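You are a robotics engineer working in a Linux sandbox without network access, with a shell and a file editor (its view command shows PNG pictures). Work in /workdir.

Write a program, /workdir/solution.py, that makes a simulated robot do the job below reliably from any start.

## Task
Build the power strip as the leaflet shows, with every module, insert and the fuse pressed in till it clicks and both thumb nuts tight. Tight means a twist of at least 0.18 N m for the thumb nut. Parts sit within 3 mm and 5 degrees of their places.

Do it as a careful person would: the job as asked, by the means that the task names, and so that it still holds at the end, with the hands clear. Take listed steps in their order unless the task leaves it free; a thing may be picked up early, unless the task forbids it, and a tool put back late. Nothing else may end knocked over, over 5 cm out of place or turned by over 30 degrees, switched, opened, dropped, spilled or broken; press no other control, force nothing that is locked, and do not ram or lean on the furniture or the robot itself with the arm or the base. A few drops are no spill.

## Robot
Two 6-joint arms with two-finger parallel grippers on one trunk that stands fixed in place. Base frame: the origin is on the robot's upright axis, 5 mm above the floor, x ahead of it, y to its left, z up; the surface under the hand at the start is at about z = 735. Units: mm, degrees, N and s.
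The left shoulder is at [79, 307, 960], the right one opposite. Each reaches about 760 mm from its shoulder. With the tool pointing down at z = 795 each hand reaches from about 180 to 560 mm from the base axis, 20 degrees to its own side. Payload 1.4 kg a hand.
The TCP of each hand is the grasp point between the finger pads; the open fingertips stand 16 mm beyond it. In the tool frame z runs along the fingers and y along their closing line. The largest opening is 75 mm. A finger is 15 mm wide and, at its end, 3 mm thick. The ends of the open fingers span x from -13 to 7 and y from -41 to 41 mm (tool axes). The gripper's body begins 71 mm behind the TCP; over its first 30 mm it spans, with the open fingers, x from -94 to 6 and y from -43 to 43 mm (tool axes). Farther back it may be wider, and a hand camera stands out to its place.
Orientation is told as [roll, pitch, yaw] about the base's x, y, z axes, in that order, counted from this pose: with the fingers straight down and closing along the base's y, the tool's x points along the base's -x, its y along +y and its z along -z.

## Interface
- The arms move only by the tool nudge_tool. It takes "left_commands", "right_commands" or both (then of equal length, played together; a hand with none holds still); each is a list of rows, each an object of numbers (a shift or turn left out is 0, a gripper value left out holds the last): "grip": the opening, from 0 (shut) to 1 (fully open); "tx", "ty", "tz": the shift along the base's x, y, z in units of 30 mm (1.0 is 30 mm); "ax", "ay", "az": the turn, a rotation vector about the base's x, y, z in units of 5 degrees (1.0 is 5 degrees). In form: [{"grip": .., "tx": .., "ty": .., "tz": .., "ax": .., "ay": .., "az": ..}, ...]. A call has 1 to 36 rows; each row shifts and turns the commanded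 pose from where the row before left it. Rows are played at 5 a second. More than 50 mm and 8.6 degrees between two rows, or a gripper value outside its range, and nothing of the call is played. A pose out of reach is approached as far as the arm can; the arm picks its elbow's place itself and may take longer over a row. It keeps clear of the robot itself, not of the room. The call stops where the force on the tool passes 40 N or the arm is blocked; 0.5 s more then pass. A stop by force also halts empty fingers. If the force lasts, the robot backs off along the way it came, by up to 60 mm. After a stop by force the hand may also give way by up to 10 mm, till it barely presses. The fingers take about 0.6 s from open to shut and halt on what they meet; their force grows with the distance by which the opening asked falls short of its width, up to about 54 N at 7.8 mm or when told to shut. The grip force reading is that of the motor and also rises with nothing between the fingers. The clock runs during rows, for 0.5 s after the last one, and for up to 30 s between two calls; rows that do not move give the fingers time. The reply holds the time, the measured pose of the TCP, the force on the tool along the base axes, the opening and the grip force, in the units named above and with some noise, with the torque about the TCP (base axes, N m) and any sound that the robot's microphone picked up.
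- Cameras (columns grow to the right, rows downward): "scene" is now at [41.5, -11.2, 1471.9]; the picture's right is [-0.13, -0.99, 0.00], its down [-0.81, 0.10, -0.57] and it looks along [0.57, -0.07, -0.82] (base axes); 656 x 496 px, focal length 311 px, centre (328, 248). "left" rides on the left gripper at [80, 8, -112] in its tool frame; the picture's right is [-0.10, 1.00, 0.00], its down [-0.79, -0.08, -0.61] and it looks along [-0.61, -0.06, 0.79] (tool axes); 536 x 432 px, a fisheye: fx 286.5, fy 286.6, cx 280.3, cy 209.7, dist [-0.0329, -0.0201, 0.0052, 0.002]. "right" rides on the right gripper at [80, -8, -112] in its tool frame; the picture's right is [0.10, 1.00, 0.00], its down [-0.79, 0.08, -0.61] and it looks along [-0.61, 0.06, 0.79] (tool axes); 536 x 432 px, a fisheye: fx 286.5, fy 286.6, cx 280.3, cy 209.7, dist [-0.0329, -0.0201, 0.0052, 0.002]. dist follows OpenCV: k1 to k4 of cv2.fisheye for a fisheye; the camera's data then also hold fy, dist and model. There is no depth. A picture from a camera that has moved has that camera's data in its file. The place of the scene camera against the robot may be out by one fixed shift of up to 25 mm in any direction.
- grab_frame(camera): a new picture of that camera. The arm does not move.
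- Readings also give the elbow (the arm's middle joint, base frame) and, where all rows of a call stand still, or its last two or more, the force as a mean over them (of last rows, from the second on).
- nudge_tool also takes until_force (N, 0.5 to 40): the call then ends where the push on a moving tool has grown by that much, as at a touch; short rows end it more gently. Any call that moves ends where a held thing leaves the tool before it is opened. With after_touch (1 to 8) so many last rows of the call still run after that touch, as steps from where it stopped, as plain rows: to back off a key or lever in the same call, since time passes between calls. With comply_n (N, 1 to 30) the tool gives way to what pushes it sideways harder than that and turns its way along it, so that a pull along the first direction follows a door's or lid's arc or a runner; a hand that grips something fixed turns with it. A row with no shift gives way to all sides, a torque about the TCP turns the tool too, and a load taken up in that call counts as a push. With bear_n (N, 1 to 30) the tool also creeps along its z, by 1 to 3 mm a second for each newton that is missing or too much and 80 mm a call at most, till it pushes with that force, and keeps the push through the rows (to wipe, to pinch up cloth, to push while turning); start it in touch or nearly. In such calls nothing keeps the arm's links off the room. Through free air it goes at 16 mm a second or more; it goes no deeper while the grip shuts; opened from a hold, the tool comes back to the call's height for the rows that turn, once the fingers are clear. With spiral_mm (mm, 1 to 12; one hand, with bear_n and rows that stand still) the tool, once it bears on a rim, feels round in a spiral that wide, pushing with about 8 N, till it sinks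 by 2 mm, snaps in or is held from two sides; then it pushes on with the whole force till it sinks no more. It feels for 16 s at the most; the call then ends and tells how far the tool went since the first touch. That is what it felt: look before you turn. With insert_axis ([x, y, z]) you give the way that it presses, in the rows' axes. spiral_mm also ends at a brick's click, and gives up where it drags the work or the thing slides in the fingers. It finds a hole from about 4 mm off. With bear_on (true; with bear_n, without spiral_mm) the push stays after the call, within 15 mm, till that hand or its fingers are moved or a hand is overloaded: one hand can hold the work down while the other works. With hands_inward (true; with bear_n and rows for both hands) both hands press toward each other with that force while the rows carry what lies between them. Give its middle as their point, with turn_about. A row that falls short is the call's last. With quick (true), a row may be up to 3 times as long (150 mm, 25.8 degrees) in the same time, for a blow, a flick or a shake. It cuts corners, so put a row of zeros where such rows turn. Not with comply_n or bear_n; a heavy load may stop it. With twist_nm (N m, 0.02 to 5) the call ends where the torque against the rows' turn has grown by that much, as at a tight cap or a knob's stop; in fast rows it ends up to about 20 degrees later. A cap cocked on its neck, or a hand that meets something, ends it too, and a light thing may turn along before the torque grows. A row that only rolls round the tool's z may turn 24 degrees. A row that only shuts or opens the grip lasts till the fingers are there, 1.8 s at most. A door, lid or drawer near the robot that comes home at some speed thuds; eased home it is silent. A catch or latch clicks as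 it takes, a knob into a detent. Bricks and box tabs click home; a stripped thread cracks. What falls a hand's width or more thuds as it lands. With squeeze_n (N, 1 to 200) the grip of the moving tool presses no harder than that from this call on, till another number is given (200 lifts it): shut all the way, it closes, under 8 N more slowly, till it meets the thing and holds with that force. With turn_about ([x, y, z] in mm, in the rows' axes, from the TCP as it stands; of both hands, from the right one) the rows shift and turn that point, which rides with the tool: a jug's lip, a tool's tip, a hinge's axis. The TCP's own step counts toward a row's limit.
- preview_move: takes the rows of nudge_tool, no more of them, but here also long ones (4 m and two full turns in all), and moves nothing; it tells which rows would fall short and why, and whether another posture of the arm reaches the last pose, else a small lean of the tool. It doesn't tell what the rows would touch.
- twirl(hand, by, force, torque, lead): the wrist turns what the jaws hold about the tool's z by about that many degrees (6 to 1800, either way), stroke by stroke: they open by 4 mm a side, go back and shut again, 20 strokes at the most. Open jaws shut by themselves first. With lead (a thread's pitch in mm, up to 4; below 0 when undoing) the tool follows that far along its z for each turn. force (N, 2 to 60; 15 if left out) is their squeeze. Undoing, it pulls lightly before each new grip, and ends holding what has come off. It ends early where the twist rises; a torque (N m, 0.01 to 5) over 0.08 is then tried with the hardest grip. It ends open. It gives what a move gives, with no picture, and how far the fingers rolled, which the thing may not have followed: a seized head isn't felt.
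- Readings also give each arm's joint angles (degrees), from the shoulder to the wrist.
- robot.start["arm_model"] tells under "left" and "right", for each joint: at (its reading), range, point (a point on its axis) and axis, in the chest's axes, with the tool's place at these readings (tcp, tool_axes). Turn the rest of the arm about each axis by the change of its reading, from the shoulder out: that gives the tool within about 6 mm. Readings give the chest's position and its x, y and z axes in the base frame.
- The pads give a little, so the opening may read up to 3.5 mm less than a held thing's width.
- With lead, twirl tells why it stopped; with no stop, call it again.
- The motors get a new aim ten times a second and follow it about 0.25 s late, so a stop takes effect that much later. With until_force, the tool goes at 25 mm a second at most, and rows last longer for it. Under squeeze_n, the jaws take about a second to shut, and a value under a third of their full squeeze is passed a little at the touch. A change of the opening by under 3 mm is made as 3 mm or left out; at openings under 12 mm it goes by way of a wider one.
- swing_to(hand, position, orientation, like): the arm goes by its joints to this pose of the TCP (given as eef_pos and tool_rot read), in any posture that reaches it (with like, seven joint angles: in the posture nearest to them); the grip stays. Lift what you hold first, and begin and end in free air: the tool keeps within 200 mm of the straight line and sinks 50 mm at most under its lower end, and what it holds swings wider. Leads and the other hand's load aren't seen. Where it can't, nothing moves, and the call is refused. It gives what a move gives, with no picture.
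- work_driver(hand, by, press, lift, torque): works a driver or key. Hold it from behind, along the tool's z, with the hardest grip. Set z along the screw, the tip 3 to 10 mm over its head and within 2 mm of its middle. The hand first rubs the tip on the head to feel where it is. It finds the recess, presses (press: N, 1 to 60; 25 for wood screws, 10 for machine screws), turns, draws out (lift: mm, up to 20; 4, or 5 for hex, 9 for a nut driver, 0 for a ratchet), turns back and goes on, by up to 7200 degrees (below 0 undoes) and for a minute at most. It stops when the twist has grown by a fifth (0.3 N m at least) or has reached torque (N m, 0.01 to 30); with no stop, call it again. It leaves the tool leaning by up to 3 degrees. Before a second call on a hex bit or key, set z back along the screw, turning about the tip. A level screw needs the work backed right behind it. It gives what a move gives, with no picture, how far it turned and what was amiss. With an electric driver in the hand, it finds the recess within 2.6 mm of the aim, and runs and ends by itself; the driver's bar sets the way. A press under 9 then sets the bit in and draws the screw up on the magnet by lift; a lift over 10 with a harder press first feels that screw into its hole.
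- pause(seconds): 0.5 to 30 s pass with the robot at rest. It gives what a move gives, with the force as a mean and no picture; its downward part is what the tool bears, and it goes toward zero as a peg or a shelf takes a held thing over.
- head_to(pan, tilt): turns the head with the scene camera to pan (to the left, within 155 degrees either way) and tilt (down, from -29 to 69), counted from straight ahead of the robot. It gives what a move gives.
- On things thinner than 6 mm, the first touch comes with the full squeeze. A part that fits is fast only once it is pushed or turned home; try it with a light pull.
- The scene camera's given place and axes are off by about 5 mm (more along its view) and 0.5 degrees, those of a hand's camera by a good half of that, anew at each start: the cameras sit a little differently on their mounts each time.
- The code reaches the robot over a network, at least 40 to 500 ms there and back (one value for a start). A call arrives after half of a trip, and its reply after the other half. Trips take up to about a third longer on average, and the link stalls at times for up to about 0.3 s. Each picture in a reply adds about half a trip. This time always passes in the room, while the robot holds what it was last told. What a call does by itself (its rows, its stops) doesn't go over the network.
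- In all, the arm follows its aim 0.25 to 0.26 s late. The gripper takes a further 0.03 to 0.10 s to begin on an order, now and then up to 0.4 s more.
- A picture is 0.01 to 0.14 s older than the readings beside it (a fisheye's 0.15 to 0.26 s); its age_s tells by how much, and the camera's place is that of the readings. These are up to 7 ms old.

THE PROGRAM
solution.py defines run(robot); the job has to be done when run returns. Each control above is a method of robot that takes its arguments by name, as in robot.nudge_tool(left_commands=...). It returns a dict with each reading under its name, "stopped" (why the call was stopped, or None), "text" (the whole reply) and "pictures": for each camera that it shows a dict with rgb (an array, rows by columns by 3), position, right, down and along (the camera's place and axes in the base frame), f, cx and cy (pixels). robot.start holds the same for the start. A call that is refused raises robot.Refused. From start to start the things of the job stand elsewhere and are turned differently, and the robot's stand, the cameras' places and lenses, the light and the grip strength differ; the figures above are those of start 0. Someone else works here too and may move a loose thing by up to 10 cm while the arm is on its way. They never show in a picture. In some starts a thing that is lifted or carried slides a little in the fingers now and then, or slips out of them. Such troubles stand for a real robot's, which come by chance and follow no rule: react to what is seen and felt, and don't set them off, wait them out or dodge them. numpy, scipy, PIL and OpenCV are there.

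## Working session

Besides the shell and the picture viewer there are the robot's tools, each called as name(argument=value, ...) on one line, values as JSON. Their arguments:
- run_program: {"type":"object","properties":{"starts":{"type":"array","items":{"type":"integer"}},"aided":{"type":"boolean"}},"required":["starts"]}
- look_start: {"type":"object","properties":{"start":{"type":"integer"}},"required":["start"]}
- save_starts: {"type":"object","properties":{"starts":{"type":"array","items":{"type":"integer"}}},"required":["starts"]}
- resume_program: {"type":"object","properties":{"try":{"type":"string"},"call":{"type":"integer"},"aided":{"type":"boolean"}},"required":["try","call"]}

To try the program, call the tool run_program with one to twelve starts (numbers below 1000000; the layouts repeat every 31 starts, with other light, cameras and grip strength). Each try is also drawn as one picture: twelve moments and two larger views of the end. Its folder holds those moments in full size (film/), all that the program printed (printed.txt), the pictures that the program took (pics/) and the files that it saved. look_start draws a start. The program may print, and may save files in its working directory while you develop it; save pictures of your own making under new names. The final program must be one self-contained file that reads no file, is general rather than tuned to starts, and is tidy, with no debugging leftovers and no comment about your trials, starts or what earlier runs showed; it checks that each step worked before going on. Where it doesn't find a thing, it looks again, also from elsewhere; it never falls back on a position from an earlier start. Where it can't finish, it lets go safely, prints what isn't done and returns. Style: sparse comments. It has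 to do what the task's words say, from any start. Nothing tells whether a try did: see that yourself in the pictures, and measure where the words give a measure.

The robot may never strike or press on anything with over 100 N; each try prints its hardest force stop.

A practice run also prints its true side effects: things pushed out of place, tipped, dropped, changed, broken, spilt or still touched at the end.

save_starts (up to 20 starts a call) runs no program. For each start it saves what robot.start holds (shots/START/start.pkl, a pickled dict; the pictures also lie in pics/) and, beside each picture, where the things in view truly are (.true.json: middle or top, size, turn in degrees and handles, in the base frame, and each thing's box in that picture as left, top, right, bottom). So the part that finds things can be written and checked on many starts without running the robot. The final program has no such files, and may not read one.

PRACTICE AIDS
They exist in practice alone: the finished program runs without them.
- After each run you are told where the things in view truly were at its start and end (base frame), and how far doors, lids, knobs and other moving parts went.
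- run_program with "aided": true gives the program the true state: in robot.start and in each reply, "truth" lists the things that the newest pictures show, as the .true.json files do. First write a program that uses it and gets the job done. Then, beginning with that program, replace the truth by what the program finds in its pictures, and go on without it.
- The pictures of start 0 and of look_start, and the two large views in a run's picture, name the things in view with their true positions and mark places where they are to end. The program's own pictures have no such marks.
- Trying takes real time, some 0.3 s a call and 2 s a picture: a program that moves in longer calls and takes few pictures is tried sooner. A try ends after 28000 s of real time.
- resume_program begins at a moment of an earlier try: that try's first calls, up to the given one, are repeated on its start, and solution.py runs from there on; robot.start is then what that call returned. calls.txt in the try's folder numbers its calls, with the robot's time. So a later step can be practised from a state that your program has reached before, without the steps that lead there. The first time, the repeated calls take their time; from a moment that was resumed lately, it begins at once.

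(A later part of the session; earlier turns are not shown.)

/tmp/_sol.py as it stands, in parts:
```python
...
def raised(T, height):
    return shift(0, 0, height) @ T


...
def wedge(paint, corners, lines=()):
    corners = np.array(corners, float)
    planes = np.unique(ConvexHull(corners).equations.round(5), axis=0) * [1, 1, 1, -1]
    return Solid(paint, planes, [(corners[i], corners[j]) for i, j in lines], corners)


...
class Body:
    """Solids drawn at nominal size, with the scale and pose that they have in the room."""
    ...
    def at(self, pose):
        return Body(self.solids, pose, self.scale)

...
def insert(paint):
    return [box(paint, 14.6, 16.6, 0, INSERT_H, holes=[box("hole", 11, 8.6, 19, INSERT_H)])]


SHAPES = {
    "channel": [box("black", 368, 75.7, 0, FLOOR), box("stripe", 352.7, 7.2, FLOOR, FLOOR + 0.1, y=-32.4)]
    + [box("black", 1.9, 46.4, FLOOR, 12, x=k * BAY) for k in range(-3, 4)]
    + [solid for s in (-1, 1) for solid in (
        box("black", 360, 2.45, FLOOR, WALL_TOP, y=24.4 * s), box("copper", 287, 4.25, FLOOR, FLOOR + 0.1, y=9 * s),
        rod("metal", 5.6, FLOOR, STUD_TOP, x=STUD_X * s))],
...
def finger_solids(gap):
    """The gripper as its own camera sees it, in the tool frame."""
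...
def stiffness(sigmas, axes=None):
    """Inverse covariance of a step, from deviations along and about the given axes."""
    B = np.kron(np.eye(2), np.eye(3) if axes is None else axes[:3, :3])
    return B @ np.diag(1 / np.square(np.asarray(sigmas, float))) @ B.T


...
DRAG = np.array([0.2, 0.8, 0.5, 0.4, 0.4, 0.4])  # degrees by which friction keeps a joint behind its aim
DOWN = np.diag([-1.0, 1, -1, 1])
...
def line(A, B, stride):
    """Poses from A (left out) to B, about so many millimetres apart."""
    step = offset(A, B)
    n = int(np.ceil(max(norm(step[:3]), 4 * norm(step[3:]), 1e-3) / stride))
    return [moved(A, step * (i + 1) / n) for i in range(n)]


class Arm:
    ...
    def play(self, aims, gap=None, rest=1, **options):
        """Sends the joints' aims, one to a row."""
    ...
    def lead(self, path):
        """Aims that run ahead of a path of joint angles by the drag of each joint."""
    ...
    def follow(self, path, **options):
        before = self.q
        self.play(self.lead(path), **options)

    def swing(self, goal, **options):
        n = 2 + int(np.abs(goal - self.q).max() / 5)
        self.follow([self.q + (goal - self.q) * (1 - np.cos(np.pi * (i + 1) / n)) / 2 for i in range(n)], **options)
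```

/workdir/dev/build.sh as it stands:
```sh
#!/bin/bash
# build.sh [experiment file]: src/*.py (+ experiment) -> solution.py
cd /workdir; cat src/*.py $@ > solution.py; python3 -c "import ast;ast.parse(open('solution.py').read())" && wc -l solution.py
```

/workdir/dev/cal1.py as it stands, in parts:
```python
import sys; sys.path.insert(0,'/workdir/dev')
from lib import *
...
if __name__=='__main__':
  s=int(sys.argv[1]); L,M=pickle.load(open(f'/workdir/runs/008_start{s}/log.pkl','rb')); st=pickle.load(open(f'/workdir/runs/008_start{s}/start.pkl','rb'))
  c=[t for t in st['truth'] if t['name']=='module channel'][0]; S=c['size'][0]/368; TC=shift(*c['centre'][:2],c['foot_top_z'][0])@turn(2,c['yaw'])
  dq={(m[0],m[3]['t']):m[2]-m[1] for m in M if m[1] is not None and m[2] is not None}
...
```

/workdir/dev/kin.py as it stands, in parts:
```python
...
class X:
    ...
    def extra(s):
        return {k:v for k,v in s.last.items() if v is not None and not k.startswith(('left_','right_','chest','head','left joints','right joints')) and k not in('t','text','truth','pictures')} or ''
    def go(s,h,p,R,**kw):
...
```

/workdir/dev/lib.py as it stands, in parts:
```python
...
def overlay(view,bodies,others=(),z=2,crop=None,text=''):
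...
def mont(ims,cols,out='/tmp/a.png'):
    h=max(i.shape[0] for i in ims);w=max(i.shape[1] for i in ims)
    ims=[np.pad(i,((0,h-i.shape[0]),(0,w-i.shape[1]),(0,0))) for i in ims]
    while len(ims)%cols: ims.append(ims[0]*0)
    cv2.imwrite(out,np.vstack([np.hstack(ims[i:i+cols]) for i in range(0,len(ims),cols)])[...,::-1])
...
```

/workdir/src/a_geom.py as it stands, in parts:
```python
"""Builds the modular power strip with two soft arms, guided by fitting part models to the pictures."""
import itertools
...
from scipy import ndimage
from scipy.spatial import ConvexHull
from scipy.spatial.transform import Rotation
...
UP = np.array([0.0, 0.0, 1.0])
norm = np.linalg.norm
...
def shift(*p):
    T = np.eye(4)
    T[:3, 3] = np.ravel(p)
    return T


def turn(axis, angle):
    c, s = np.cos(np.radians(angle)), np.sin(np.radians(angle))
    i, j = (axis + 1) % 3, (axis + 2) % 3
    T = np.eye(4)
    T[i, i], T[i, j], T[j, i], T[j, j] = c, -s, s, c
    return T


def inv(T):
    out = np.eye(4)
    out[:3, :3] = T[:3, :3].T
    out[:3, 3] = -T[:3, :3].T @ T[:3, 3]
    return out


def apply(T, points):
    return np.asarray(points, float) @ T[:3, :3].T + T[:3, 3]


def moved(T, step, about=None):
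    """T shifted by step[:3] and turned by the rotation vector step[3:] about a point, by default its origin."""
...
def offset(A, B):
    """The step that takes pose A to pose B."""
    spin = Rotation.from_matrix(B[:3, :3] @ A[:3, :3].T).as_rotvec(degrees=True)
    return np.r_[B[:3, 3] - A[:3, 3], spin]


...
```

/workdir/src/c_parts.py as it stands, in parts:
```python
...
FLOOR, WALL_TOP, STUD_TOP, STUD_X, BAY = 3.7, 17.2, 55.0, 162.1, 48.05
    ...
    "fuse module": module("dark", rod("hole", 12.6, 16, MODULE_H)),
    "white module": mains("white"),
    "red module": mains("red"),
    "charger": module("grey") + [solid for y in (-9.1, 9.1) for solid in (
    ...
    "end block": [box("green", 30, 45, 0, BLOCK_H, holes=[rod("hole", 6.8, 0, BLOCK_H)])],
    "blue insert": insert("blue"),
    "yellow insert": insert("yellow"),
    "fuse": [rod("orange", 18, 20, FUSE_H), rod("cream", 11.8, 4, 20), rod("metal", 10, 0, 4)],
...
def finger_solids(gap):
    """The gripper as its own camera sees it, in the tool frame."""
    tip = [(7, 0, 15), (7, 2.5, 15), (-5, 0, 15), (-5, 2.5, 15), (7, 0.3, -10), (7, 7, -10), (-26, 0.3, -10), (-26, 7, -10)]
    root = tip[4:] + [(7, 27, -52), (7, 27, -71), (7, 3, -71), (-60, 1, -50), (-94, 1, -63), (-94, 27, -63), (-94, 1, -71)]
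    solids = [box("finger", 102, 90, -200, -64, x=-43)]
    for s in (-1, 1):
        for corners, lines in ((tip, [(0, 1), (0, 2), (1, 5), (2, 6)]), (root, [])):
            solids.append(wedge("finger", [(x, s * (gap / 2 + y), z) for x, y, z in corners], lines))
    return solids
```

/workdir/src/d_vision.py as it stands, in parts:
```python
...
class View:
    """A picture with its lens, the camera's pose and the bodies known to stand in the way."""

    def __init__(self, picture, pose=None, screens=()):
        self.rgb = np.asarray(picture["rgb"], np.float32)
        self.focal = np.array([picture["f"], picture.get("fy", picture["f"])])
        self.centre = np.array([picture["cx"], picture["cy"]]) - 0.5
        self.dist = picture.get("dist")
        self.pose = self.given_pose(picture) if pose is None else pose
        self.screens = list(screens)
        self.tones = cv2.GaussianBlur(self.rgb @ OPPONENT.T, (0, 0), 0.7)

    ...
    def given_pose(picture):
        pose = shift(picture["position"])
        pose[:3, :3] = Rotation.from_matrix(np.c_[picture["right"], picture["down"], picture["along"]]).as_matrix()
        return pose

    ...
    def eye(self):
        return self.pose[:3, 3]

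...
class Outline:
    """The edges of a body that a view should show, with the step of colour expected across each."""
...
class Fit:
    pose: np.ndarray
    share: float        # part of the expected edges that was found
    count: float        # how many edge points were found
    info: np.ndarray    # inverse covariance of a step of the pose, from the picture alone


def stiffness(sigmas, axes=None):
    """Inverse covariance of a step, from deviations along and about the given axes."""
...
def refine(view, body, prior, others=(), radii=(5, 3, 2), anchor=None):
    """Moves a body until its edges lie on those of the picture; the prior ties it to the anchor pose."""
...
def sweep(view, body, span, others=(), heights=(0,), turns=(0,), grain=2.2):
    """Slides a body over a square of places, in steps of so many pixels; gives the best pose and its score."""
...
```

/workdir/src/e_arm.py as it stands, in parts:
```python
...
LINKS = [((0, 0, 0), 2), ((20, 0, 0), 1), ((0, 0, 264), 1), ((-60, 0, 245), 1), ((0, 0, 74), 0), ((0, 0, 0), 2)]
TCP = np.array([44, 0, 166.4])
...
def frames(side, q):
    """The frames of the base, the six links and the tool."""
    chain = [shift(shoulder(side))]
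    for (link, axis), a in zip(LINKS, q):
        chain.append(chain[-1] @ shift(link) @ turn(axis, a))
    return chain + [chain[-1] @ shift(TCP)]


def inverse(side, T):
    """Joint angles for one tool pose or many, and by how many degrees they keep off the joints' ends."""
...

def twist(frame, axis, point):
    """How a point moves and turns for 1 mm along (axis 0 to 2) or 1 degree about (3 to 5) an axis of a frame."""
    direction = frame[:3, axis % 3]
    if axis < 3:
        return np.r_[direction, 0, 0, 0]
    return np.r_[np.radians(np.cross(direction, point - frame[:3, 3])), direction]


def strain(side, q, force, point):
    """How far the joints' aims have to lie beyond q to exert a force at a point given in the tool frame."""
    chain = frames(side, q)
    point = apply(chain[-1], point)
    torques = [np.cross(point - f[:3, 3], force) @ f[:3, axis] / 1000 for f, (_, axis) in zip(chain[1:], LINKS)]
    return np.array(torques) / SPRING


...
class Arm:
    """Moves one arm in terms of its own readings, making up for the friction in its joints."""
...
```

```bash
cd /workdir && cat > src/f_belief.py <<'EOF'
# ---------------------------------------------------------------- what is known, as one Kalman filter

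# Likely size of the flaws (mm, degrees) in the frames of an arm's base and its six links.
LINK_FLAWS = np.array([[11, 4, 5, .4, .9, .5], [.3, .3, 1, .05, .05, .1], [.3, .3, 1, .05, .2, .2], [1, .3, .5, .1, .3, .1],
                       [.8, .3, 1.5, .1, 2.8, .2], [.8, .5, 1, 1.8, .1, .6], [.3, .3, 1.2, .1, .2, 1.4]])
MASSES = [(1.5, (0, 0, 130)), (1.0, (-50, 0, 120)), (0.45, (0, 0, 60)), (0.35, (0, 0, 20)), (0.7, (5, 0, 80))]
FLEX, FLEX_DOUBT = np.array([0, 0.05, 0.05, 0.75, 0.75, 0.5]), np.array([0, 0.08, 0.08, 0.35, 0.3, 0.3])  # degrees per N m
PLAY, PLAY_DOUBT = np.array([0.16, 0.04, 0.01, 0.03, 0.03, 0]), np.array([0.06, 0.03, 0.03, 0.04, 0.05, 0.1])
DRIFT = np.array([0.6, 0.6, 0.5, 0.15, 0.15, 0.2])


def carried(J, origin, point):
    """Turns the derivatives of a pose at its origin into those at a point that rides with it."""
    return np.r_[J[:3] + np.radians(np.cross(J[3:], point - origin, axis=0)), J[3:]]


@dataclass(eq=False)
class Part:
    kind: str
    local: np.ndarray       # pose on its carrier
    carrier: object = None  # an arm, another part, or None for the table
    slots: slice = None


class Belief:
    """Estimates the arms' flaws, the cameras' mounts, the table's height, the kit's scale and the parts' poses."""

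    def __init__(self, start, arms):
        self.x, self.P, self.parts = np.zeros(0), np.zeros((0, 0)), []
        self.slots = {"table": self.add([10], 738), "scale": self.add([0.05], 1), "scene": self.add([14] * 3 + [0.5] * 3)}
        self.mounts, self.postures = {}, {arm: arm.q for arm in arms}
        for arm in arms:
            self.mounts[arm] = inv(arm.pose) @ View.given_pose(start["pictures"][arm.name])
            self.slots[arm] = {"links": self.add(LINK_FLAWS.ravel()), "flex": self.add(FLEX_DOUBT, FLEX),
                               "play": self.add(PLAY_DOUBT, PLAY), "drift": self.add(DRIFT),
                               "mount": self.add([2.5] * 3 + [0.3] * 3)}

    def add(self, sigmas, values=0):
        first = len(self.x)
        self.x = np.r_[self.x, np.zeros(len(sigmas)) + values]
        self.P = block_diag(self.P, np.diag(np.square(sigmas)))
        return slice(first, len(self.x))

    @property
    def table(self):
        return self.x[self.slots["table"]][0]

    @property
    def scale(self):
        return self.x[self.slots["scale"]][0]

    def tool(self, arm, q=None):
        """The true pose of a tool, now or at other readings, and its derivatives by the state."""
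        slots, J = self.slots[arm], np.zeros((6, len(self.x)))
        slack = np.tanh((arm.q - arm.aim) / 0.15) * (q is None)
        q = arm.q if q is None else q
        chain = frames(arm.side, q)
        spots = [(m, apply(frame, spot)) for (m, spot), frame in zip(MASSES, chain[2:])]
        load = np.array([sum(m * (spot - frame[:3, 3]) for m, spot in spots[max(i - 1, 0):]) @ np.cross(frame[:3, axis], UP)
                         for i, (frame, (_, axis)) in enumerate(zip(chain[1:], LINKS))]) * 0.00981
        q = q + load * self.x[slots["flex"]] + slack * self.x[slots["play"]]
        flaws = [moved(np.eye(4), flaw) for flaw in self.x[slots["links"]].reshape(7, 6)]
        chain = [chain[0] @ flaws[0]]
        for (link, axis), a, flaw in zip(LINKS, q, flaws[1:]):
            chain.append(chain[-1] @ shift(link) @ turn(axis, a) @ flaw)
        pose = moved(chain[-1] @ shift(TCP), self.x[slots["drift"]])
        twists = [carried(np.kron(np.eye(2), frame[:3, :3]), frame[:3, 3], pose[:3, 3]) for frame in chain]
        joints = np.array([t[:, 3 + axis] for t, (_, axis) in zip(twists[1:], LINKS)]).T
        J[:, slots["links"]], J[:, slots["drift"]] = np.hstack(twists), np.eye(6)
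        J[:, slots["flex"]], J[:, slots["play"]] = joints * load, joints * slack
        return pose, J

    def joints(self, arm, goal):
        """The readings at which the tool truly has this pose, and their room to the joints' ends."""
        read = goal
        for _ in range(4):
            read = read @ inv(self.tool(arm, inverse(arm.side, read)[0])[0]) @ goal
        return inverse(arm.side, read)

    def camera(self, view):
        if view.arm is None:
            J = np.zeros((6, len(self.x)))
            J[:, self.slots["scene"]] = np.eye(6)
            return moved(view.given, self.x[self.slots["scene"]]), J
        (tool, J), slots = self.tool(view.arm), self.slots[view.arm]["mount"]
        pose = tool @ moved(self.mounts[view.arm], self.x[slots])
        J = carried(J, tool[:3, 3], pose[:3, 3])
        J[:, slots] = np.kron(np.eye(2), tool[:3, :3])
        return pose, J

    def base(self, carrier):
        """A carrier's pose, its derivatives, and along which axes places on it grow with the kit's scale."""
        if isinstance(carrier, Arm):
            return *self.tool(carrier), np.zeros(3)
        if carrier is not None:
            return *self.place(carrier), np.ones(3)
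        J = np.zeros((6, len(self.x)))
        J[2, self.slots["table"]] = 1
        return shift(0, 0, self.table), J, UP

    def place(self, part):
        base, J, grows = self.base(part.carrier)
        reach = part.local[:3, 3] * grows
        pose = base @ shift(reach * (self.scale - 1)) @ part.local
        J = carried(J, base[:3, 3], pose[:3, 3])
        J[:3, self.slots["scale"]] += (base[:3, :3] @ reach)[:, None]
        if part.slots:
            J[:, part.slots] = np.kron(np.eye(2), base[:3, :3])
        return pose, J

    def pose(self, part):
        return self.place(part)[0]

    def body(self, part):
        if part.kind == "fingers":
            return Body(finger_solids(part.carrier.gap), self.pose(part))
        return Body(SHAPES[part.kind], self.pose(part), self.scale)

    def put(self, part, carrier, pose, sigmas):
        """Starts a part's estimate afresh at a pose in the room; the doubts are along the carrier's axes."""
        if part.slots is None:
            part.slots = self.add(sigmas)
        if part not in self.parts:
            self.parts.append(part)
        base, _, grows = self.base(carrier)
        part.carrier, part.local = carrier, inv(base) @ pose
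        part.local[:3, 3] /= 1 + grows * (self.scale - 1)
        self.P[part.slots], self.P[:, part.slots] = 0, 0
        self.loosen(part, sigmas)

    def loosen(self, part, sigmas):
        self.P[part.slots, part.slots] += np.diag(np.square(sigmas))

    def age(self, arm):
        """What the arm's model leaves unexplained changes as the arm moves on."""
        slots, kept = self.slots[arm]["drift"], np.exp(-np.sqrt(np.abs(arm.q - self.postures[arm]).max() / 60))
        self.x[slots] *= kept
        self.P[slots] *= kept
        self.P[:, slots] *= kept
        self.P[slots, slots] += np.diag(DRIFT ** 2 * (1 - kept ** 2))
        self.postures[arm] = arm.q

    def expect(self, view, part):
        """Sets the view's pose; gives the part's body and the derivatives of where it seems to be."""
        (view.pose, Jc), (pose, J) = self.camera(view), self.place(part)
        H = J - carried(Jc, view.eye, pose[:3, 3])
        if part.kind != "fingers":
            H[:3, self.slots["scale"]] -= (pose[:3, 3] - view.eye)[:, None] / self.scale
        view.screens = [self.body(Part("fingers", np.eye(4), view.arm))] if view.arm and part.kind != "fingers" else []
        return self.body(part), H

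    def measure(self, view, part, least=0.7):
        """Fits a part where it is expected and, if enough of its edges are there, learns from the fit."""
        body, H = self.expect(view, part)
        S = H @ self.P @ H.T + np.diag([0.05] * 3 + [0.02] * 3) ** 2
        others = [self.body(other) for other in self.parts if other is not part]
        outline = Outline(view, body, others)
        if outline.weight.sum() < 8:
            return None
        middle = np.median(apply(body.pose, outline.points), axis=0)
        lever = carried(np.eye(6), body.pose[:3, 3], middle)
        doubt = np.sqrt(np.diag(lever @ S @ lever.T))
        blur = doubt[:3].max() * view.focal[0] / norm(middle - view.eye)
        start, radii = body.pose, (5, 3, 2) if blur > 1.2 else (3, 2)
        if blur > 2.5:
            heights, turns = (np.array([0, -1.5, 1.5])[:1 + 2 * (d > small)] * d for d, small in ((doubt[2], 4), (doubt[5], 1)))
            start = sweep(view, body, 3 * doubt[:3].max(), others, heights, turns)[0]
        trust = min(1.0, 30 / outline.weight.sum())
        fit = refine(view, body.at(start), np.linalg.inv(S) / trust, others, radii, body.pose)
        step = offset(body.pose, fit.pose)
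        fit.surprise = step @ np.linalg.solve(S, step)
        fit.good = fit.share >= least and fit.surprise < 40
        if fit.good:
            link, info = self.P @ H.T, fit.info * trust
            self.x += link @ np.linalg.solve(S, step)
            self.P -= link @ np.linalg.solve(np.eye(6) + info @ S, info) @ link.T
            self.P = (self.P + self.P.T) / 2
            for each in self.parts:
                each.local, self.x[each.slots] = moved(each.local, self.x[each.slots]), 0
        return fit


EOF
python3 - <<'EOF'
import re
p='/workdir/src/a_geom.py'; s=open(p).read()
s=s.replace("from scipy.spatial import ConvexHull","from scipy.linalg import block_diag\nfrom scipy.spatial import ConvexHull"); open(p,'w').write(s)
p='/workdir/src/d_vision.py'; s=open(p).read()
s=s.replace('''    def __init__(self, picture, pose=None, screens=()):''','''    def __init__(self, picture, arm=None):''')
s=s.replace('''        self.pose = self.given_pose(picture) if pose is None else pose
        self.screens = list(screens)
''','''        self.arm, self.screens = arm, []
        self.pose = self.given = self.given_pose(picture)
''')
s=s.replace('''from the picture alone
''','''from the picture alone
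    surprise: float = 0.0
    good: bool = False
''')
open(p,'w').write(s)
p='/workdir/src/e_arm.py'; s=open(p).read()
a=s.index('def twist('); b=s.index('def strain(')
open(p,'w').write(s[:a]+s[b:])
EOF
cat > dev/ekf1.py <<'EOF'
import sys; sys.path.insert(0,'/workdir/dev')
from lib import *
s=int(sys.argv[1]); L,M=pickle.load(open(f'/workdir/runs/008_start{s}/log.pkl','rb')); st=pickle.load(open(f'/workdir/runs/008_start{s}/start.pkl','rb'))
class R: start=st
arms={h:Arm(R,h) for h in('left','right')}; B=Belief(st,list(arms.values()))
c=[t for t in st['truth'] if t['name']=='module channel'][0]; print(c['size'][0]/368,c)
ch=Part('channel',None); B.put(ch,None,shift(*c['centre'][:2],B.table)@turn(2,c['yaw']),[10,10,.01,.01,.01,2])
v=View(st['pictures']['scene']); f=B.measure(v,ch,.5); print(f.share,f.good,B.scale,B.table)
aim={(m[0],m[3]['t']):m[1] for m in M}
E=[]
for i,(tag,h,r,l) in enumerate(L):
    a=arms[h]; a.read(l); a.aim=aim[(h,l['t'])]; B.age(a); t=time.time()
    v=View(r['pictures'][h],a); ff=B.measure(v,Part('fingers',np.eye(4),a),.8) if i%45<8 else None
    T0=inv(B.pose(ch))@B.tool(a)[0]; f=B.measure(v,ch,.8); T1=inv(B.pose(ch))@B.tool(a)[0]
    if i%45<8 or not (f and f.good): print(i,h,ff and (round(ff.share,2),ff.good),B.x[B.slots[a]['mount']][:3],f and (np.round([f.share,f.count,f.surprise],2),f.good),offset(T0,T1),round(B.scale,3),round(B.table,1),round(time.time()-t,2))
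    if i%45>=12: E.append((tag,offset(T0,T1),f.surprise))
for tg in('cal','cal2'): print(tg,np.std([e[1] for e in E if e[0]==tg],0),np.mean([e[2] for e in E if e[0]==tg]))
for a in arms.values(): print(B.x[B.slots[a]['links']].reshape(7,6),B.x[B.slots[a]['flex']],B.x[B.slots[a]['play']],B.x[B.slots[a]['mount']])
EOF
export OMP_NUM_THREADS=1; python3 dev/ekf1.py 2
```

```text
1.078804347826087 {'name': 'module channel', 'centre': [435.0, -65.0, 763.0], 'size': [397.0, 82.0, 59.0], 'yaw': -92.0, 'tilt': 0, 'foot_top_z': [733.0, 793.0]}
0.8535573664843709 True 1.0677466076155122 741.9705931465768
0 left (np.float64(0.65), np.False_) [ 0.01  0.2  -0.15] (array([   0.89, 1547.59,    1.45]), np.True_) [ 8.53 -1.42  5.67  1.16 -2.61 -0.  ] 1.068 740.0 0.47
1 left (np.float64(0.61), np.False_) [-0.93  0.4   0.64] (array([   0.91, 1357.35,    3.14]), np.True_) [ 0.59  1.03  3.18 -0.18 -0.72 -1.23] 1.066 738.6 0.29
2 left (np.float64(0.6), np.False_) [-1.75 -0.61  0.79] (array([  0.96, 736.22,   1.05]), np.True_) [-0.08 -2.4   0.74 -0.2  -0.29 -0.02] 1.071 738.2 0.22
3 left (np.float64(0.64), np.False_) [-1.62 -0.82  0.8 ] (array([   0.97, 1434.65,    0.05]), np.True_) [-0.17 -0.26  0.52  0.08 -0.02 -0.  ] 1.072 737.7 0.29
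4 left (np.float64(0.62), np.False_) [-1.6  -0.84  0.7 ] (array([   0.97, 1437.88,    0.1 ]), np.True_) [-0.09  0.02  0.17  0.04 -0.01 -0.02] 1.073 737.7 0.23
5 left (np.float64(0.58), np.False_) [-1.66 -1.03  0.47] (array([   0.91, 1546.13,    0.18]), np.True_) [-0.06 -0.25  0.14  0.11 -0.   -0.04] 1.075 737.4 0.29
6 left (np.float64(0.64), np.False_) [-1.66 -1.03  0.47] (array([  0.79, 904.02,   1.09]), np.False_) [0. 0. 0. 0. 0. 0.] 1.075 737.4 0.2
7 left (np.float64(0.63), np.False_) [-1.81 -1.1   0.45] (array([  0.97, 940.8 ,   0.36]), np.True_) [ 0.16  0.01  0.55  0.07 -0.07  0.01] 1.075 736.9 0.2
45 right (np.float64(0.41), np.False_) [-0.11 -0.3   0.31] (array([  0.86, 995.24,   3.62]), np.True_) [ 7.45  8.25 -3.77 -0.65 -2.74  1.95] 1.078 737.4 0.42
46 right (np.float64(0.35), np.False_) [-0.97 -0.08  0.67] (array([   0.91, 1402.67,    2.26]), np.True_) [-3.23 -1.81 -0.28 -1.74 -0.1  -0.33] 1.078 737.8 0.34
47 right (np.float64(0.42), np.False_) [-0.95  0.78  1.15] (array([   0.96, 1042.24,    4.44]), np.True_) [ 0.56  0.87  3.79 -0.97 -0.19 -0.11] 1.079 736.9 0.25
48 right (np.float64(0.61), np.False_) [-0.75  0.8   1.97] (array([  0.88, 665.72,   1.05]), np.True_) [ 1.37 -0.12  0.88 -0.14 -0.02 -0.03] 1.079 736.3 0.27
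49 right (np.float64(0.63), np.False_) [-0.75  0.8   1.97] (array([  0.77, 603.61,   0.06]), np.False_) [0. 0. 0. 0. 0. 0.] 1.079 736.3 0.28
50 right (np.float64(0.53), np.False_) [-0.66  2.01  1.61] (array([   0.96, 1109.23,    4.48]), np.True_) [ 3.36  3.06 -1.02 -0.23 -0.83 -0.19] 1.079 737.1 0.22
51 right (np.float64(0.53), np.False_) [-0.83  1.7   1.39] (array([   0.95, 1351.09,    0.6 ]), np.True_) [ 0.31 -0.72 -0.73 -0.21 -0.05  0.04] 1.079 737.5 0.24
52 right (np.float64(0.51), np.False_) [-1.1   1.43  1.09] (array([  0.92, 912.11,   0.94]), np.True_) [ 0.24 -0.44  0.04 -0.23 -0.02  0.05] 1.08 737.6 0.24
cal [0.17 0.33 0.21 0.06 0.03 0.04] 0.4728702046870951
cal2 [0.05 0.22 0.09 0.04 0.01 0.02] 0.4550127079306098
[[-11.89   2.17   3.47   0.04  -0.53  -0.01]
 [  0.02   0.02   0.14  -0.    -0.    -0.  ]
 [ -0.     0.02   0.46   0.    -0.06  -0.02]
 [ -0.19   0.02  -0.02   0.01  -0.11  -0.03]
 [ -0.06   0.02   0.14   0.    -2.98  -0.01]
 [ -0.06   0.12  -0.07   2.36  -0.     0.22]
 [ -0.03  -0.02  -0.09   0.01  -0.06   1.2 ]] [0.   0.05 0.02 0.38 0.81 0.5 ] [0.17 0.03 0.   0.03 0.05 0.04] [-1.87 -1.23 -0.42  0.08 -0.12  0.09]
[[18.38 -0.84 -3.07 -0.28 -0.59  0.06]
 [ 0.02  0.01 -0.12 -0.   -0.    0.  ]
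 [ 0.04  0.01 -0.29 -0.01 -0.05 -0.01]
 [-0.81  0.01 -0.18  0.01 -0.31  0.03]
 [-0.08  0.01  0.57  0.    5.63  0.03]
 [-0.08 -0.03  0.22  1.16  0.   -0.24]
 [-0.02  0.    0.32 -0.02 -0.01 -1.29]] [0.   0.05 0.03 0.74 0.79 0.5 ] [0.17 0.05 0.   0.03 0.04 0.05] [-1.34  0.22  1.4  -0.17  0.05 -0.06]
```

```bash
cd /workdir && python3 - <<'EOF'
p='/workdir/src/f_belief.py'; s=open(p).read()
a=s.index('LINK_FLAWS ='); b=s.index('MASSES')
s=s[:a]+'''LINK_FLAWS = np.array([[12, 4, 5, .3, .6, .5], [.1, .1, .1, .02, .02, .1], [.1, .1, .3, .02, .2, .05], [.3, .1, .3, .02, .25, .05],
                       [.1, .1, .3, .02, 3.2, .05], [.1, .1, .2, 1.8, .02, .05], [.1, .1, .2, .02, .02, 1.4]])
'''+s[b:]
s=s.replace("[0.6, 0.6, 0.5, 0.15, 0.15, 0.2]","[0.35, 0.35, 0.3, 0.08, 0.08, 0.08]")
open(p,'w').write(s)
EOF
cat > dev/ekf1.py <<'EOF'
import sys; sys.path.insert(0,'/workdir/dev')
from lib import *
s=int(sys.argv[1]); L,M=pickle.load(open(f'/workdir/runs/008_start{s}/log.pkl','rb')); st=pickle.load(open(f'/workdir/runs/008_start{s}/start.pkl','rb'))
class R: start=st
arms={h:Arm(R,h) for h in('left','right')}; B=Belief(st,list(arms.values()))
c=[t for t in st['truth'] if t['name']=='module channel'][0]; print(c['size'][0]/368,c)
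ch=Part('channel',None); B.put(ch,None,shift(*c['centre'][:2],B.table)@turn(2,c['yaw']),[10,10,.01,.01,.01,2])
v=View(st['pictures']['scene']); f=B.measure(v,ch,.5); print(f.share,f.good,B.scale,B.table)
aim={(m[0],m[3]['t']):m[1] for m in M}
E=[];FF={'left':[],'right':[]};ims=[]
for i,(tag,h,r,l) in enumerate(L):
    a=arms[h]; a.read(l); a.aim=aim[(h,l['t'])]; B.age(a); t=time.time()
    v=View(r['pictures'][h],a)
    if i%4==0:
        v.pose=B.mounts[a]; b=Body(finger_solids(75),np.eye(4)); f=refine(v,b.at(sweep(v,b,8)[0]),stiffness([4,4,4,.01,.01,.01])); FF[h].append(np.r_[-f.pose[:3,3],f.share])
        if i in(0,48): ims.append(overlay(v,[b.at(f.pose)],z=1.5))
    T0=inv(B.pose(ch))@B.tool(a)[0]; f=B.measure(v,ch,.8); T1=inv(B.pose(ch))@B.tool(a)[0]
    if i%45 in(2,5,10,20,44): print(i,h,B.x[B.slots[a]['mount']],np.sqrt(np.diag(B.P))[B.slots[a]['mount']],round(B.scale,3),round(B.table,1))
    if i%45>=12 and f.good: E.append((tag,offset(T0,T1),f.surprise))
for tg in('cal','cal2'): print(tg,np.std([e[1] for e in E if e[0]==tg],0),np.mean([e[2] for e in E if e[0]==tg]))
for h in FF: print(h,np.median(FF[h],0),np.std(FF[h],0))
print('scene',B.x[B.slots['scene']])
mont(ims,2)
EOF
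export OMP_NUM_THREADS=1; (python3 dev/ekf1.py 5 > /tmp/o5 & sleep 1; python3 dev/ekf1.py 14 >/tmp/o14; wait); cat /tmp/o5 /tmp/o14; python3 dev/ekf1.py 2
```

```text
0.9375 {'name': 'module channel', 'centre': [470.0, 6.0, 770.0], 'size': [345.0, 71.0, 52.0], 'yaw': -106.0, 'tilt': 0, 'foot_top_z': [745.0, 796.0]}
0.8698575567059941 True 0.9734052564152116 739.0299641937555
2 left [ 0.29  0.38  0.48 -0.09 -0.04 -0.07] [2.01 1.58 2.21 0.25 0.25 0.29] 0.957 739.0
5 left [ 0.48  0.96 -0.38 -0.05 -0.3  -0.1 ] [1.72 1.14 1.77 0.21 0.17 0.29] 0.941 743.8
10 left [-0.16  1.24 -0.68  0.02 -0.32 -0.12] [1.16 1.02 1.61 0.16 0.14 0.29] 0.938 744.6
20 left [-0.18  1.15 -1.03 -0.02 -0.34 -0.12] [0.87 0.87 1.21 0.12 0.11 0.28] 0.937 745.3
44 left [ 0.2   1.42 -0.7   0.01 -0.38 -0.12] [0.65 0.75 1.09 0.09 0.09 0.28] 0.936 746.4
47 right [ 0.95 -0.21 -1.82  0.04  0.02  0.01] [2.18 2.36 1.95 0.29 0.28 0.29] 0.936 745.4
50 right [ 1.08 -0.9  -1.93  0.06  0.07  0.03] [1.31 1.39 1.85 0.25 0.21 0.29] 0.936 745.6
55 right [ 1.   -1.69 -1.88 -0.01 -0.01  0.06] [1.03 1.04 1.48 0.17 0.16 0.29] 0.936 745.8
65 right [ 1.01 -2.01 -1.61 -0.05 -0.03  0.06] [0.75 0.86 1.17 0.13 0.14 0.28] 0.936 746.5
89 right [ 1.02 -2.01 -1.79 -0.08 -0.06  0.07] [0.58 0.77 1.01 0.1  0.1  0.28] 0.935 746.7
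cal [0.08 0.17 0.13 0.03 0.02 0.01] 0.3429888955514501
cal2 [0.06 0.1  0.05 0.01 0.01 0.01] 0.2403613156428153
left [-0.04  1.48  0.16  0.58] [0.06 0.04 0.05 0.06]
right [ 1.44 -1.66 -0.99  0.61] [0.03 0.01 0.02 0.09]
scene [  1.8    8.82 -16.68   0.19   0.09  -0.07]
0.9864130434782609 {'name': 'module channel', 'centre': [473.0, -47.0, 763.0], 'size': [363.0, 75.0, 54.0], 'yaw': -90.0, 'tilt': 0, 'foot_top_z': [736.0, 790.0]}
0.9490136173462036 True 0.9966172193583317 739.7780961556438
2 left [-2.38 -1.24  0.56  0.11 -0.22 -0.03] [1.88 1.49 2.23 0.26 0.25 0.29] 1.002 737.3
5 left [-3.24 -1.04  0.22  0.04 -0.31 -0.05] [1.69 1.45 2.17 0.23 0.24 0.29] 1.002 735.3
10 left [-3.37 -1.09  0.4   0.04 -0.32 -0.05] [1.38 1.26 1.95 0.19 0.22 0.29] 0.999 735.3
20 left [-4.06 -0.7   1.41 -0.   -0.23 -0.06] [1.09 0.96 1.51 0.15 0.18 0.29] 0.993 737.1
44 left [-4.21 -0.35  2.62 -0.01 -0.22 -0.06] [0.73 0.8  1.16 0.11 0.12 0.29] 0.986 739.1
47 right [-1.52 -0.57  0.61  0.1  -0.13  0.07] [1.86 1.91 2.19 0.23 0.24 0.29] 0.987 737.4
50 right [-1.83 -0.95  0.23  0.13 -0.17  0.09] [1.75 1.71 2.   0.22 0.22 0.29] 0.987 737.7
55 right [-1.98 -0.74  0.49  0.08 -0.19  0.08] [1.16 1.29 1.78 0.19 0.19 0.29] 0.987 737.8
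65 right [-2.11 -1.   -0.11  0.11 -0.23  0.09] [0.84 1.01 1.32 0.14 0.15 0.29] 0.987 739.5
89 right [-2.23 -0.74 -0.24  0.18 -0.2   0.08] [0.61 0.79 1.11 0.11 0.1  0.28] 0.987 739.8
cal [0.15 0.22 0.2  0.04 0.03 0.02] 0.47043526840394845
cal2 [0.05 0.17 0.04 0.03 0.01 0.01] 0.29414320019161044
left [-4.48  0.02  4.32  0.54] [0.12 0.29 2.   0.15]
right [-2.35 -1.19  1.09  0.61] [0.04 0.02 0.03 0.07]
scene [-4.46 -7.38 -9.28 -0.14  0.13 -0.02]
1.078804347826087 {'name': 'module channel', 'centre': [435.0, -65.0, 763.0], 'size': [397.0, 82.0, 59.0], 'yaw': -92.0, 'tilt': 0, 'foot_top_z': [733.0, 793.0]}
0.8535573664843709 True 1.0677466076155122 741.9705931465768
2 left [-2.22 -0.79  1.04  0.02 -0.18  0.08] [1.9  1.53 2.18 0.25 0.24 0.29] 1.072 737.4
5 left [-2.12 -1.07  0.54  0.02 -0.19  0.09] [1.61 1.17 1.76 0.22 0.16 0.29] 1.075 737.1
10 left [-2.33 -1.09  0.52  0.07 -0.16  0.09] [1.08 1.07 1.56 0.19 0.14 0.29] 1.075 736.2
20 left [-2.46 -1.26 -0.03  0.11 -0.17  0.09] [0.77 0.87 1.16 0.13 0.12 0.29] 1.076 735.8
44 left [-2.47 -1.23 -0.18  0.07 -0.17  0.1 ] [0.58 0.74 0.99 0.09 0.09 0.28] 1.077 736.5
47 right [-0.97  1.08  1.38 -0.1  -0.04 -0.08] [1.88 2.22 2.26 0.25 0.26 0.29] 1.077 737.0
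50 right [-1.1   1.83  2.   -0.25  0.06 -0.11] [1.34 1.87 1.79 0.22 0.24 0.29] 1.078 736.8
55 right [-1.38  0.33  1.24 -0.19  0.09 -0.07] [1.08 1.29 1.46 0.17 0.19 0.29] 1.079 737.9
65 right [-2.19  0.24  1.45 -0.22  0.22 -0.07] [0.78 0.86 1.3  0.13 0.15 0.29] 1.079 738.4
89 right [-1.75  0.21  1.4  -0.18  0.11 -0.07] [0.56 0.73 1.08 0.09 0.1  0.28] 1.081 738.5
cal [0.07 0.24 0.18 0.04 0.02 0.02] 0.6083639291142905
cal2 [0.04 0.14 0.09 0.02 0.01 0.01] 0.37525792425662974
left [-2.34 -1.59  0.41  0.6 ] [0.04 0.02 0.03 0.06]
right [-1.15  0.69  2.49  0.64] [0.07 0.02 0.45 0.1 ]
scene [-6.98 -5.84 -3.19 -0.01  0.11 -0.19]
```

View /tmp/a.png

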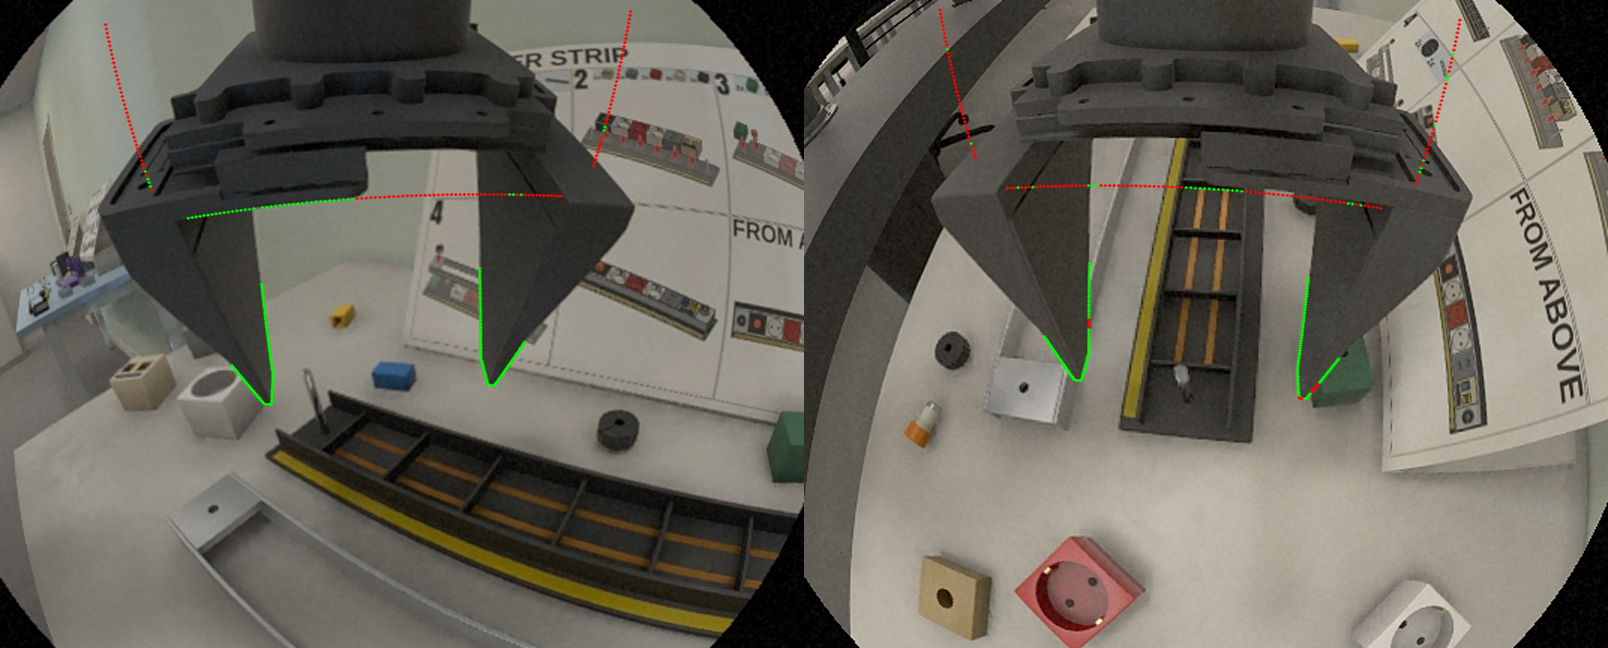

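```bash
cd /workdir && python3 - <<'EOF'
p='/workdir/src/c_parts.py'; s=open(p).read()
a=s.index('    tip = ['); b=s.index('    for s in (-1, 1):\n        for corners')
s=s[:a]+'''    tip = [(7, 0, 16), (7, 2.5, 16), (-5, 0, 16), (-5, 2.5, 16), (7, 0.3, -9), (7, 7, -9), (-26, 0.3, -9), (-26, 7, -9)]
    root = tip[4:] + [(7, 27, -51), (7, 27, -71), (7, 3, -71), (-60, 1, -49), (-94, 1, -62), (-94, 27, -62), (-94, 1, -71)]
    solids = [wedge("finger", list(itertools.product((-94, 8), (-45, 45), (-200, -63))))]
'''+s[b:]
open(p,'w').write(s)
EOF
cat > dev/proto.py <<'EOF'
import pickle
np.set_printoptions(precision=2,suppress=True,linewidth=200)
KIND={'module channel':'channel','strip cover':'cover','charger module':'charger','thumb nut':'nut','fuse carrier':'fuse'}
class Proto:
    def __init__(s,robot,state=None):
        s.r=robot; s.log=[]
        if state:
            s.arms,s.B,s.N=pickle.load(open(state,'rb'))
            for a in s.arms.values(): a.robot=robot
            return
        s.arms={h:Arm(robot,h) for h in('left','right')}; s.B=B=Belief(robot.start,list(s.arms.values())); s.N={}
        v=View(robot.start['pictures']['scene'])
        for t in robot.start['truth']:
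            k=KIND.get(t['name'],t['name']); c=np.array(t['centre'])
            if k=='mains module': k='red module' if norm(c[:2]-[381,-365])<5 else 'white module'
            if k=='data insert': k='blue insert' if c[1]<150 else 'yellow insert'
            if k not in SHAPES: continue
            T=shift(c[0],c[1],B.table)@turn(2,t['yaw'])
            if 'insert' in k: T=T@shift(0,0,7.3)@turn(1,90)@shift(0,0,-14.5)
            if k=='fuse': T=T@shift(0,0,8.3)@turn(1,81)@shift(0,0,-16)
            p=Part(k,None); B.put(p,None,T,[3,3,.02,.02,.02,2]); s.N[k+('2' if k in s.N else '')]=p
        B.measure(v,s.N['channel'])
    def dump(s,name):
        for a in s.arms.values(): a.robot=None; a.reply={k:v for k,v in a.reply.items() if k not in('pictures','truth')}
        try: pickle.dump((s.arms,s.B,s.N),open(name+'.pkl','wb'))
        except Exception as e: print('dump',e)
        for a in s.arms.values(): a.robot=s.r
        pickle.dump(s.log,open('log.pkl','wb'))
    def look(s,a,*names,tag='',fingers=False,quiet=False):
        r=s.r.grab_frame(camera=a.name); v=View(r['pictures'][a.name],a); s.B.age(a); out=[]; s.truth=r.get('truth',[])
        if fingers: s.B.measure(v,Part('fingers',np.eye(4),a),.85)
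        for n in names:
            f=s.B.measure(v,s.N[n],.6); out.append((n,f and (round(float(f.share),2),int(f.count),round(float(f.surprise),1))))
        s.log.append((tag,r['pictures'][a.name],v.pose,s.B.tool(a)[0],a.gap,{n:(p.kind,s.B.pose(p)) for n,p in s.N.items()},s.B.scale,names,s.truth))
        if not quiet: print(len(s.log)-1,tag,out)
        return v
    def tr(s,name,near):
        c=[t for t in s.truth if t['name']==name]
        if c: t=min(c,key=lambda t:norm(np.array(t['centre'])-near[:3,3])); print('  truth',{k:v for k,v in t.items() if k in('centre','yaw','tilt','foot_top_z')})
    def reach(s,a,T,**kw):
        q,m=s.B.joints(a,T)
        if m<0: print('UNREACHABLE',q); return False
        a.swing(q,**kw); return True
    def glide(s,a,T,stride=6,**kw):
        a.follow([s.B.joints(a,P)[0] for P in line(s.B.tool(a,a.q)[0],T,stride)],**kw)
    def settle(s,a,T,tol=.6):
        for i in range(4):
            e=offset(s.B.tool(a)[0],T)
            if norm(e[:2])<tol and abs(e[2])<1.5: break
            q=a.q+s.B.joints(a,T)[0]-s.B.joints(a,s.B.tool(a)[0])[0]
            a.play(np.linspace(a.aim,a.lead([q])[0],4)[1:])
        print('  settle',i,offset(s.B.tool(a)[0],T))
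    def calib(s,a,n=5):
        rng=np.random.default_rng(1); c=s.B.pose(s.N['channel'])[:3,3]
        while n:
            T=shift(c+[rng.uniform(-100,0),a.side*rng.uniform(30,230),rng.uniform(130,180)])@turn(2,-a.side*rng.uniform(-40,130))@turn(1,-rng.uniform(-15,30))@turn(0,rng.uniform(-15,15))@DOWN
            q,m=inverse(a.side,T)
            if m<8: continue
            n-=1; a.swing(q,rest=2); s.look(a,'channel',fingers=True,quiet=True)
    def park(s,a): a.swing(inverse(a.side,shift(250,480*a.side,980)@turn(2,40*a.side)@DOWN)[0])
    def extra(s,a):
        return {k:v for k,v in a.reply.items() if v is not None and not k.startswith(('left_','right_','chest','head','left joints','right joints')) and k not in('t','text','truth','pictures')} or ''
    def best(s,a,Ts):
        return max(Ts,key=lambda T:min(inverse(a.side,X)[1] for X in T[1:]))[0]
    def pick(s,a,n,G,gap=70,**kw):
        p=s.N[n]; B=s.B
        s.reach(a,raised(B.pose(p)@G,110),gap=gap); s.glide(a,raised(B.pose(p)@G,50),15,rest=2); s.look(a,'channel',n,tag='hover',fingers=True)
        T=B.pose(p)@G; s.glide(a,T); s.settle(a,T,1.0)
        a.play([],gap=0,rest=4,**kw); print('  grip',a.gap,a.reply[a.name+'_grip_force'],a.force,s.extra(a))
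        tool=B.tool(a)[0]; e=offset(inv(G),inv(tool)@B.pose(p)); B.put(p,a,tool@moved(inv(G),e*[1,0,1,0,1,0],np.zeros(3)),[1,.5,.7,1,1.5,1])
        s.glide(a,raised(T,100),15,rest=2); s.look(a,n,tag='lifted'); print('  in hand',offset(inv(G),p.local),a.gap)
    def over(s,a,n,goal,h,refs=('channel',)):
        p=s.N[n]; B=s.B
        s.reach(a,raised(goal()@inv(p.local),100)); s.glide(a,raised(goal()@inv(p.local),h+15),15,rest=2); s.look(a,*refs,n,tag='over')
        T=raised(goal()@inv(p.local),h); s.glide(a,T,4); s.settle(a,T)
    def state(s,a,n,goal,tag=''):
        g=goal(); print('  ',tag,offset(np.eye(4),inv(g)@s.B.pose(s.N[n])),a.force,s.extra(a))
    def press(s,a,n,goal,forces):
        p=s.N[n]
        for F in forces:
            here=s.B.pose(p); T=raised(goal(),here[2,3]-goal()[2,3])@inv(p.local); q=s.B.joints(a,T)[0]
            d=strain(a.side,q,-F*UP,p.local[:3,3]); a.play(np.linspace(a.aim,q+d+np.clip(d*3,-DRAG,DRAG),3)[1:]); s.state(a,n,goal,F)
    def relax(s,a): a.play(np.linspace(a.aim,a.q,4)[1:])
    def release(s,a,n,carrier,gap):
        s.relax(a); P=s.B.pose(s.N[n]); a.play([],gap=gap,rest=3); s.B.put(s.N[n],carrier,P,[1,1,1.5,1,1,1.5] if carrier else [2,2,1,1,1,3])
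        s.glide(a,raised(s.B.tool(a)[0],50),10,rest=2); s.look(a,'channel',n,tag='released'); print('  local',offset(np.eye(4),s.N[n].local)); s.glide(a,raised(s.B.tool(a)[0],60),20)
EOF
cat > dev/e2.py <<'EOF'
def run(robot):
    s=Proto(robot); a=s.arms['right']; B=s.B; ch=s.N['channel']; s.calib(a)
    print({n:B.pose(p)[:2,3] for n,p in s.N.items()})
    for n,k,tn in(('red module',-.5,'mains module'),('white module2',.5,'mains module')):
        goal=lambda:B.pose(ch)@shift(np.array([k*BAY,0,FLOOR])*B.scale)
        Gs=[shift(0,0,36*B.scale-3)@turn(2,y)@DOWN for y in(0,180)]
        G=s.best(a,[(G,B.pose(s.N[n])@G) for G in Gs]); s.pick(a,n,G)
        p=s.N[n]
        if inverse(a.side,goal()@inv(p.local))[1]<inverse(a.side,goal()@turn(2,180)@inv(p.local))[1]: p.local=p.local@turn(2,180)
        s.over(a,n,goal,19); s.state(a,n,goal,'above')
        for h in(15,11,7,3,0): s.glide(a,raised(goal()@inv(p.local),h),2); s.state(a,n,goal,f'h{h}')
        s.press(a,n,goal,(2,4,7,10,14,18,22,26)); s.release(a,n,ch,70); s.tr(tn,goal())
    s.dump('state')
EOF
dev/build.sh dev/proto.py dev/e2.py
```

```text
865 solution.py
```

run_program(starts=[2], aided=true)

```text
start 2: the program crashed; ended at 29 s after 15 calls; force stops 0; side effects: none; picture: runs/010_start2/film.png
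truly, at the start (base frame, mm): module channel middle [435.0, -65.0, 763.0], turned -92.0 degrees; end block middle [237.0, -70.0, 750.0], turned -121.0 degrees; end block middle [520.0, -215.0, 750.0], turned 8.0 degrees; strip cover middle [334.0, -71.0, 745.0], turned -92.0 degrees; fuse module middle [379.0, -460.0, 753.0], turned 89.0 degrees; mains module middle [416.0, 206.0, 753.0], turned 113.0 degrees; mains module middle [381.0, -365.0, 753.0], turned -127.0 degrees; mains module middle [574.0, -387.0, 753.0], turned -44.0 degrees; charger module middle [498.0, 366.0, 753.0], turned 141.0 degrees; data module middle [389.0, 335.0, 753.0], turned -58.0 degrees; data insert middle [520.0, 107.0, 741.0], turned -79.0 degrees; data insert middle [601.0, 238.0, 741.0], turned 22.0 degrees; fuse carrier middle [239.0, -279.0, 742.0], turned 123.0 degrees; thumb nut middle [513.0, -74.0, 741.0], turned 145.0 degrees; thumb nut middle [250.0, -221.0, 741.0], turned -104.0 degrees; fuse block middle [287.0, -398.0, 744.0], turned -93.0 degrees
truly, at the end (base frame, mm): module channel middle [435.0, -65.0, 763.0], turned -92.0 degrees; end block middle [237.0, -70.0, 750.0], turned -121.0 degrees; end block middle [520.0, -215.0, 750.0], turned 8.0 degrees; strip cover middle [334.0, -71.0, 745.0], turned -92.0 degrees; fuse module middle [379.0, -460.0, 753.0], turned 89.0 degrees; mains module middle [416.0, 206.0, 753.0], turned 113.0 degrees; mains module middle [381.0, -365.0, 753.0], turned -127.0 degrees; mains module middle [574.0, -387.0, 753.0], turned -44.0 degrees; charger module middle [498.0, 366.0, 753.0], turned 141.0 degrees; data module middle [389.0, 335.0, 753.0], turned -58.0 degrees; data insert middle [520.0, 107.0, 741.0], turned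 -79.0 degrees; data insert middle [601.0, 238.0, 741.0], turned 22.0 degrees; fuse carrier middle [239.0, -279.0, 742.0], turned 123.0 degrees; thumb nut middle [513.0, -74.0, 741.0], turned 145.0 degrees; thumb nut middle [250.0, -221.0, 741.0], turned -104.0 degrees; fuse block middle [287.0, -398.0, 744.0], turned -93.0 degrees
{'channel': array([434.19, -66.16]), 'end block': array([237., -70.]), 'end block2': array([ 520., -215.]), 'cover': array([334., -71.]), 'fuse module': array([ 379., -460.]), 'white module': array([416., 206.]), 'red module': array([ 381., -365.]), 'white module2': array([ 574., -387.]), 'charger': array([498., 366.]), 'data module': array([389., 335.]), 'blue insert': array([517.23, 121.23]), 'yellow insert': array([587.56, 232.57]), 'fuse': array([ 247.61, -292.25]), 'nut': array([513., -74.]), 'nut2': array([ 250., -221.])}
5 hover [('channel', (0.89, 271, 0.7)), ('red module', (0.78, 195, 1.9))]
  settle 1 [ 0.66  0.62  0.29 -0.23 -0.19  0.23]
Traceback (most recent call last):
  File "solution.py", line 859, in run
    G=s.best(a,[(G,B.pose(s.N[n])@G) for G in Gs]); s.pick(a,n,G)
                                                    ~~~~~~^^^^^^^
  File "solution.py", line 835, in pick
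    a.play([],gap=0,rest=4,**kw); print('  grip',a.gap,a.reply[a.name+'_grip_force'],a.force,s.extra(a))
    ~~~~~~^^^^^^^^^^^^^^^^^^^^^^
  File "solution.py", line 550, in play
    for aim in np.clip(aims, LOWEST, HIGHEST):
               ~~~~~~~^^^^^^^^^^^^^^^^^^^^^^^
ValueError: operands could not be broadcast together with shapes (0,) (6,) (6,)
```

```bash
cd /workdir && sed -i 's/np.clip(aims, LOWEST, HIGHEST)/np.clip(np.reshape(aims, (-1, 6)), LOWEST, HIGHEST)/' src/e_arm.py && dev/build.sh dev/proto.py dev/e2.py
```

```text
865 solution.py
```

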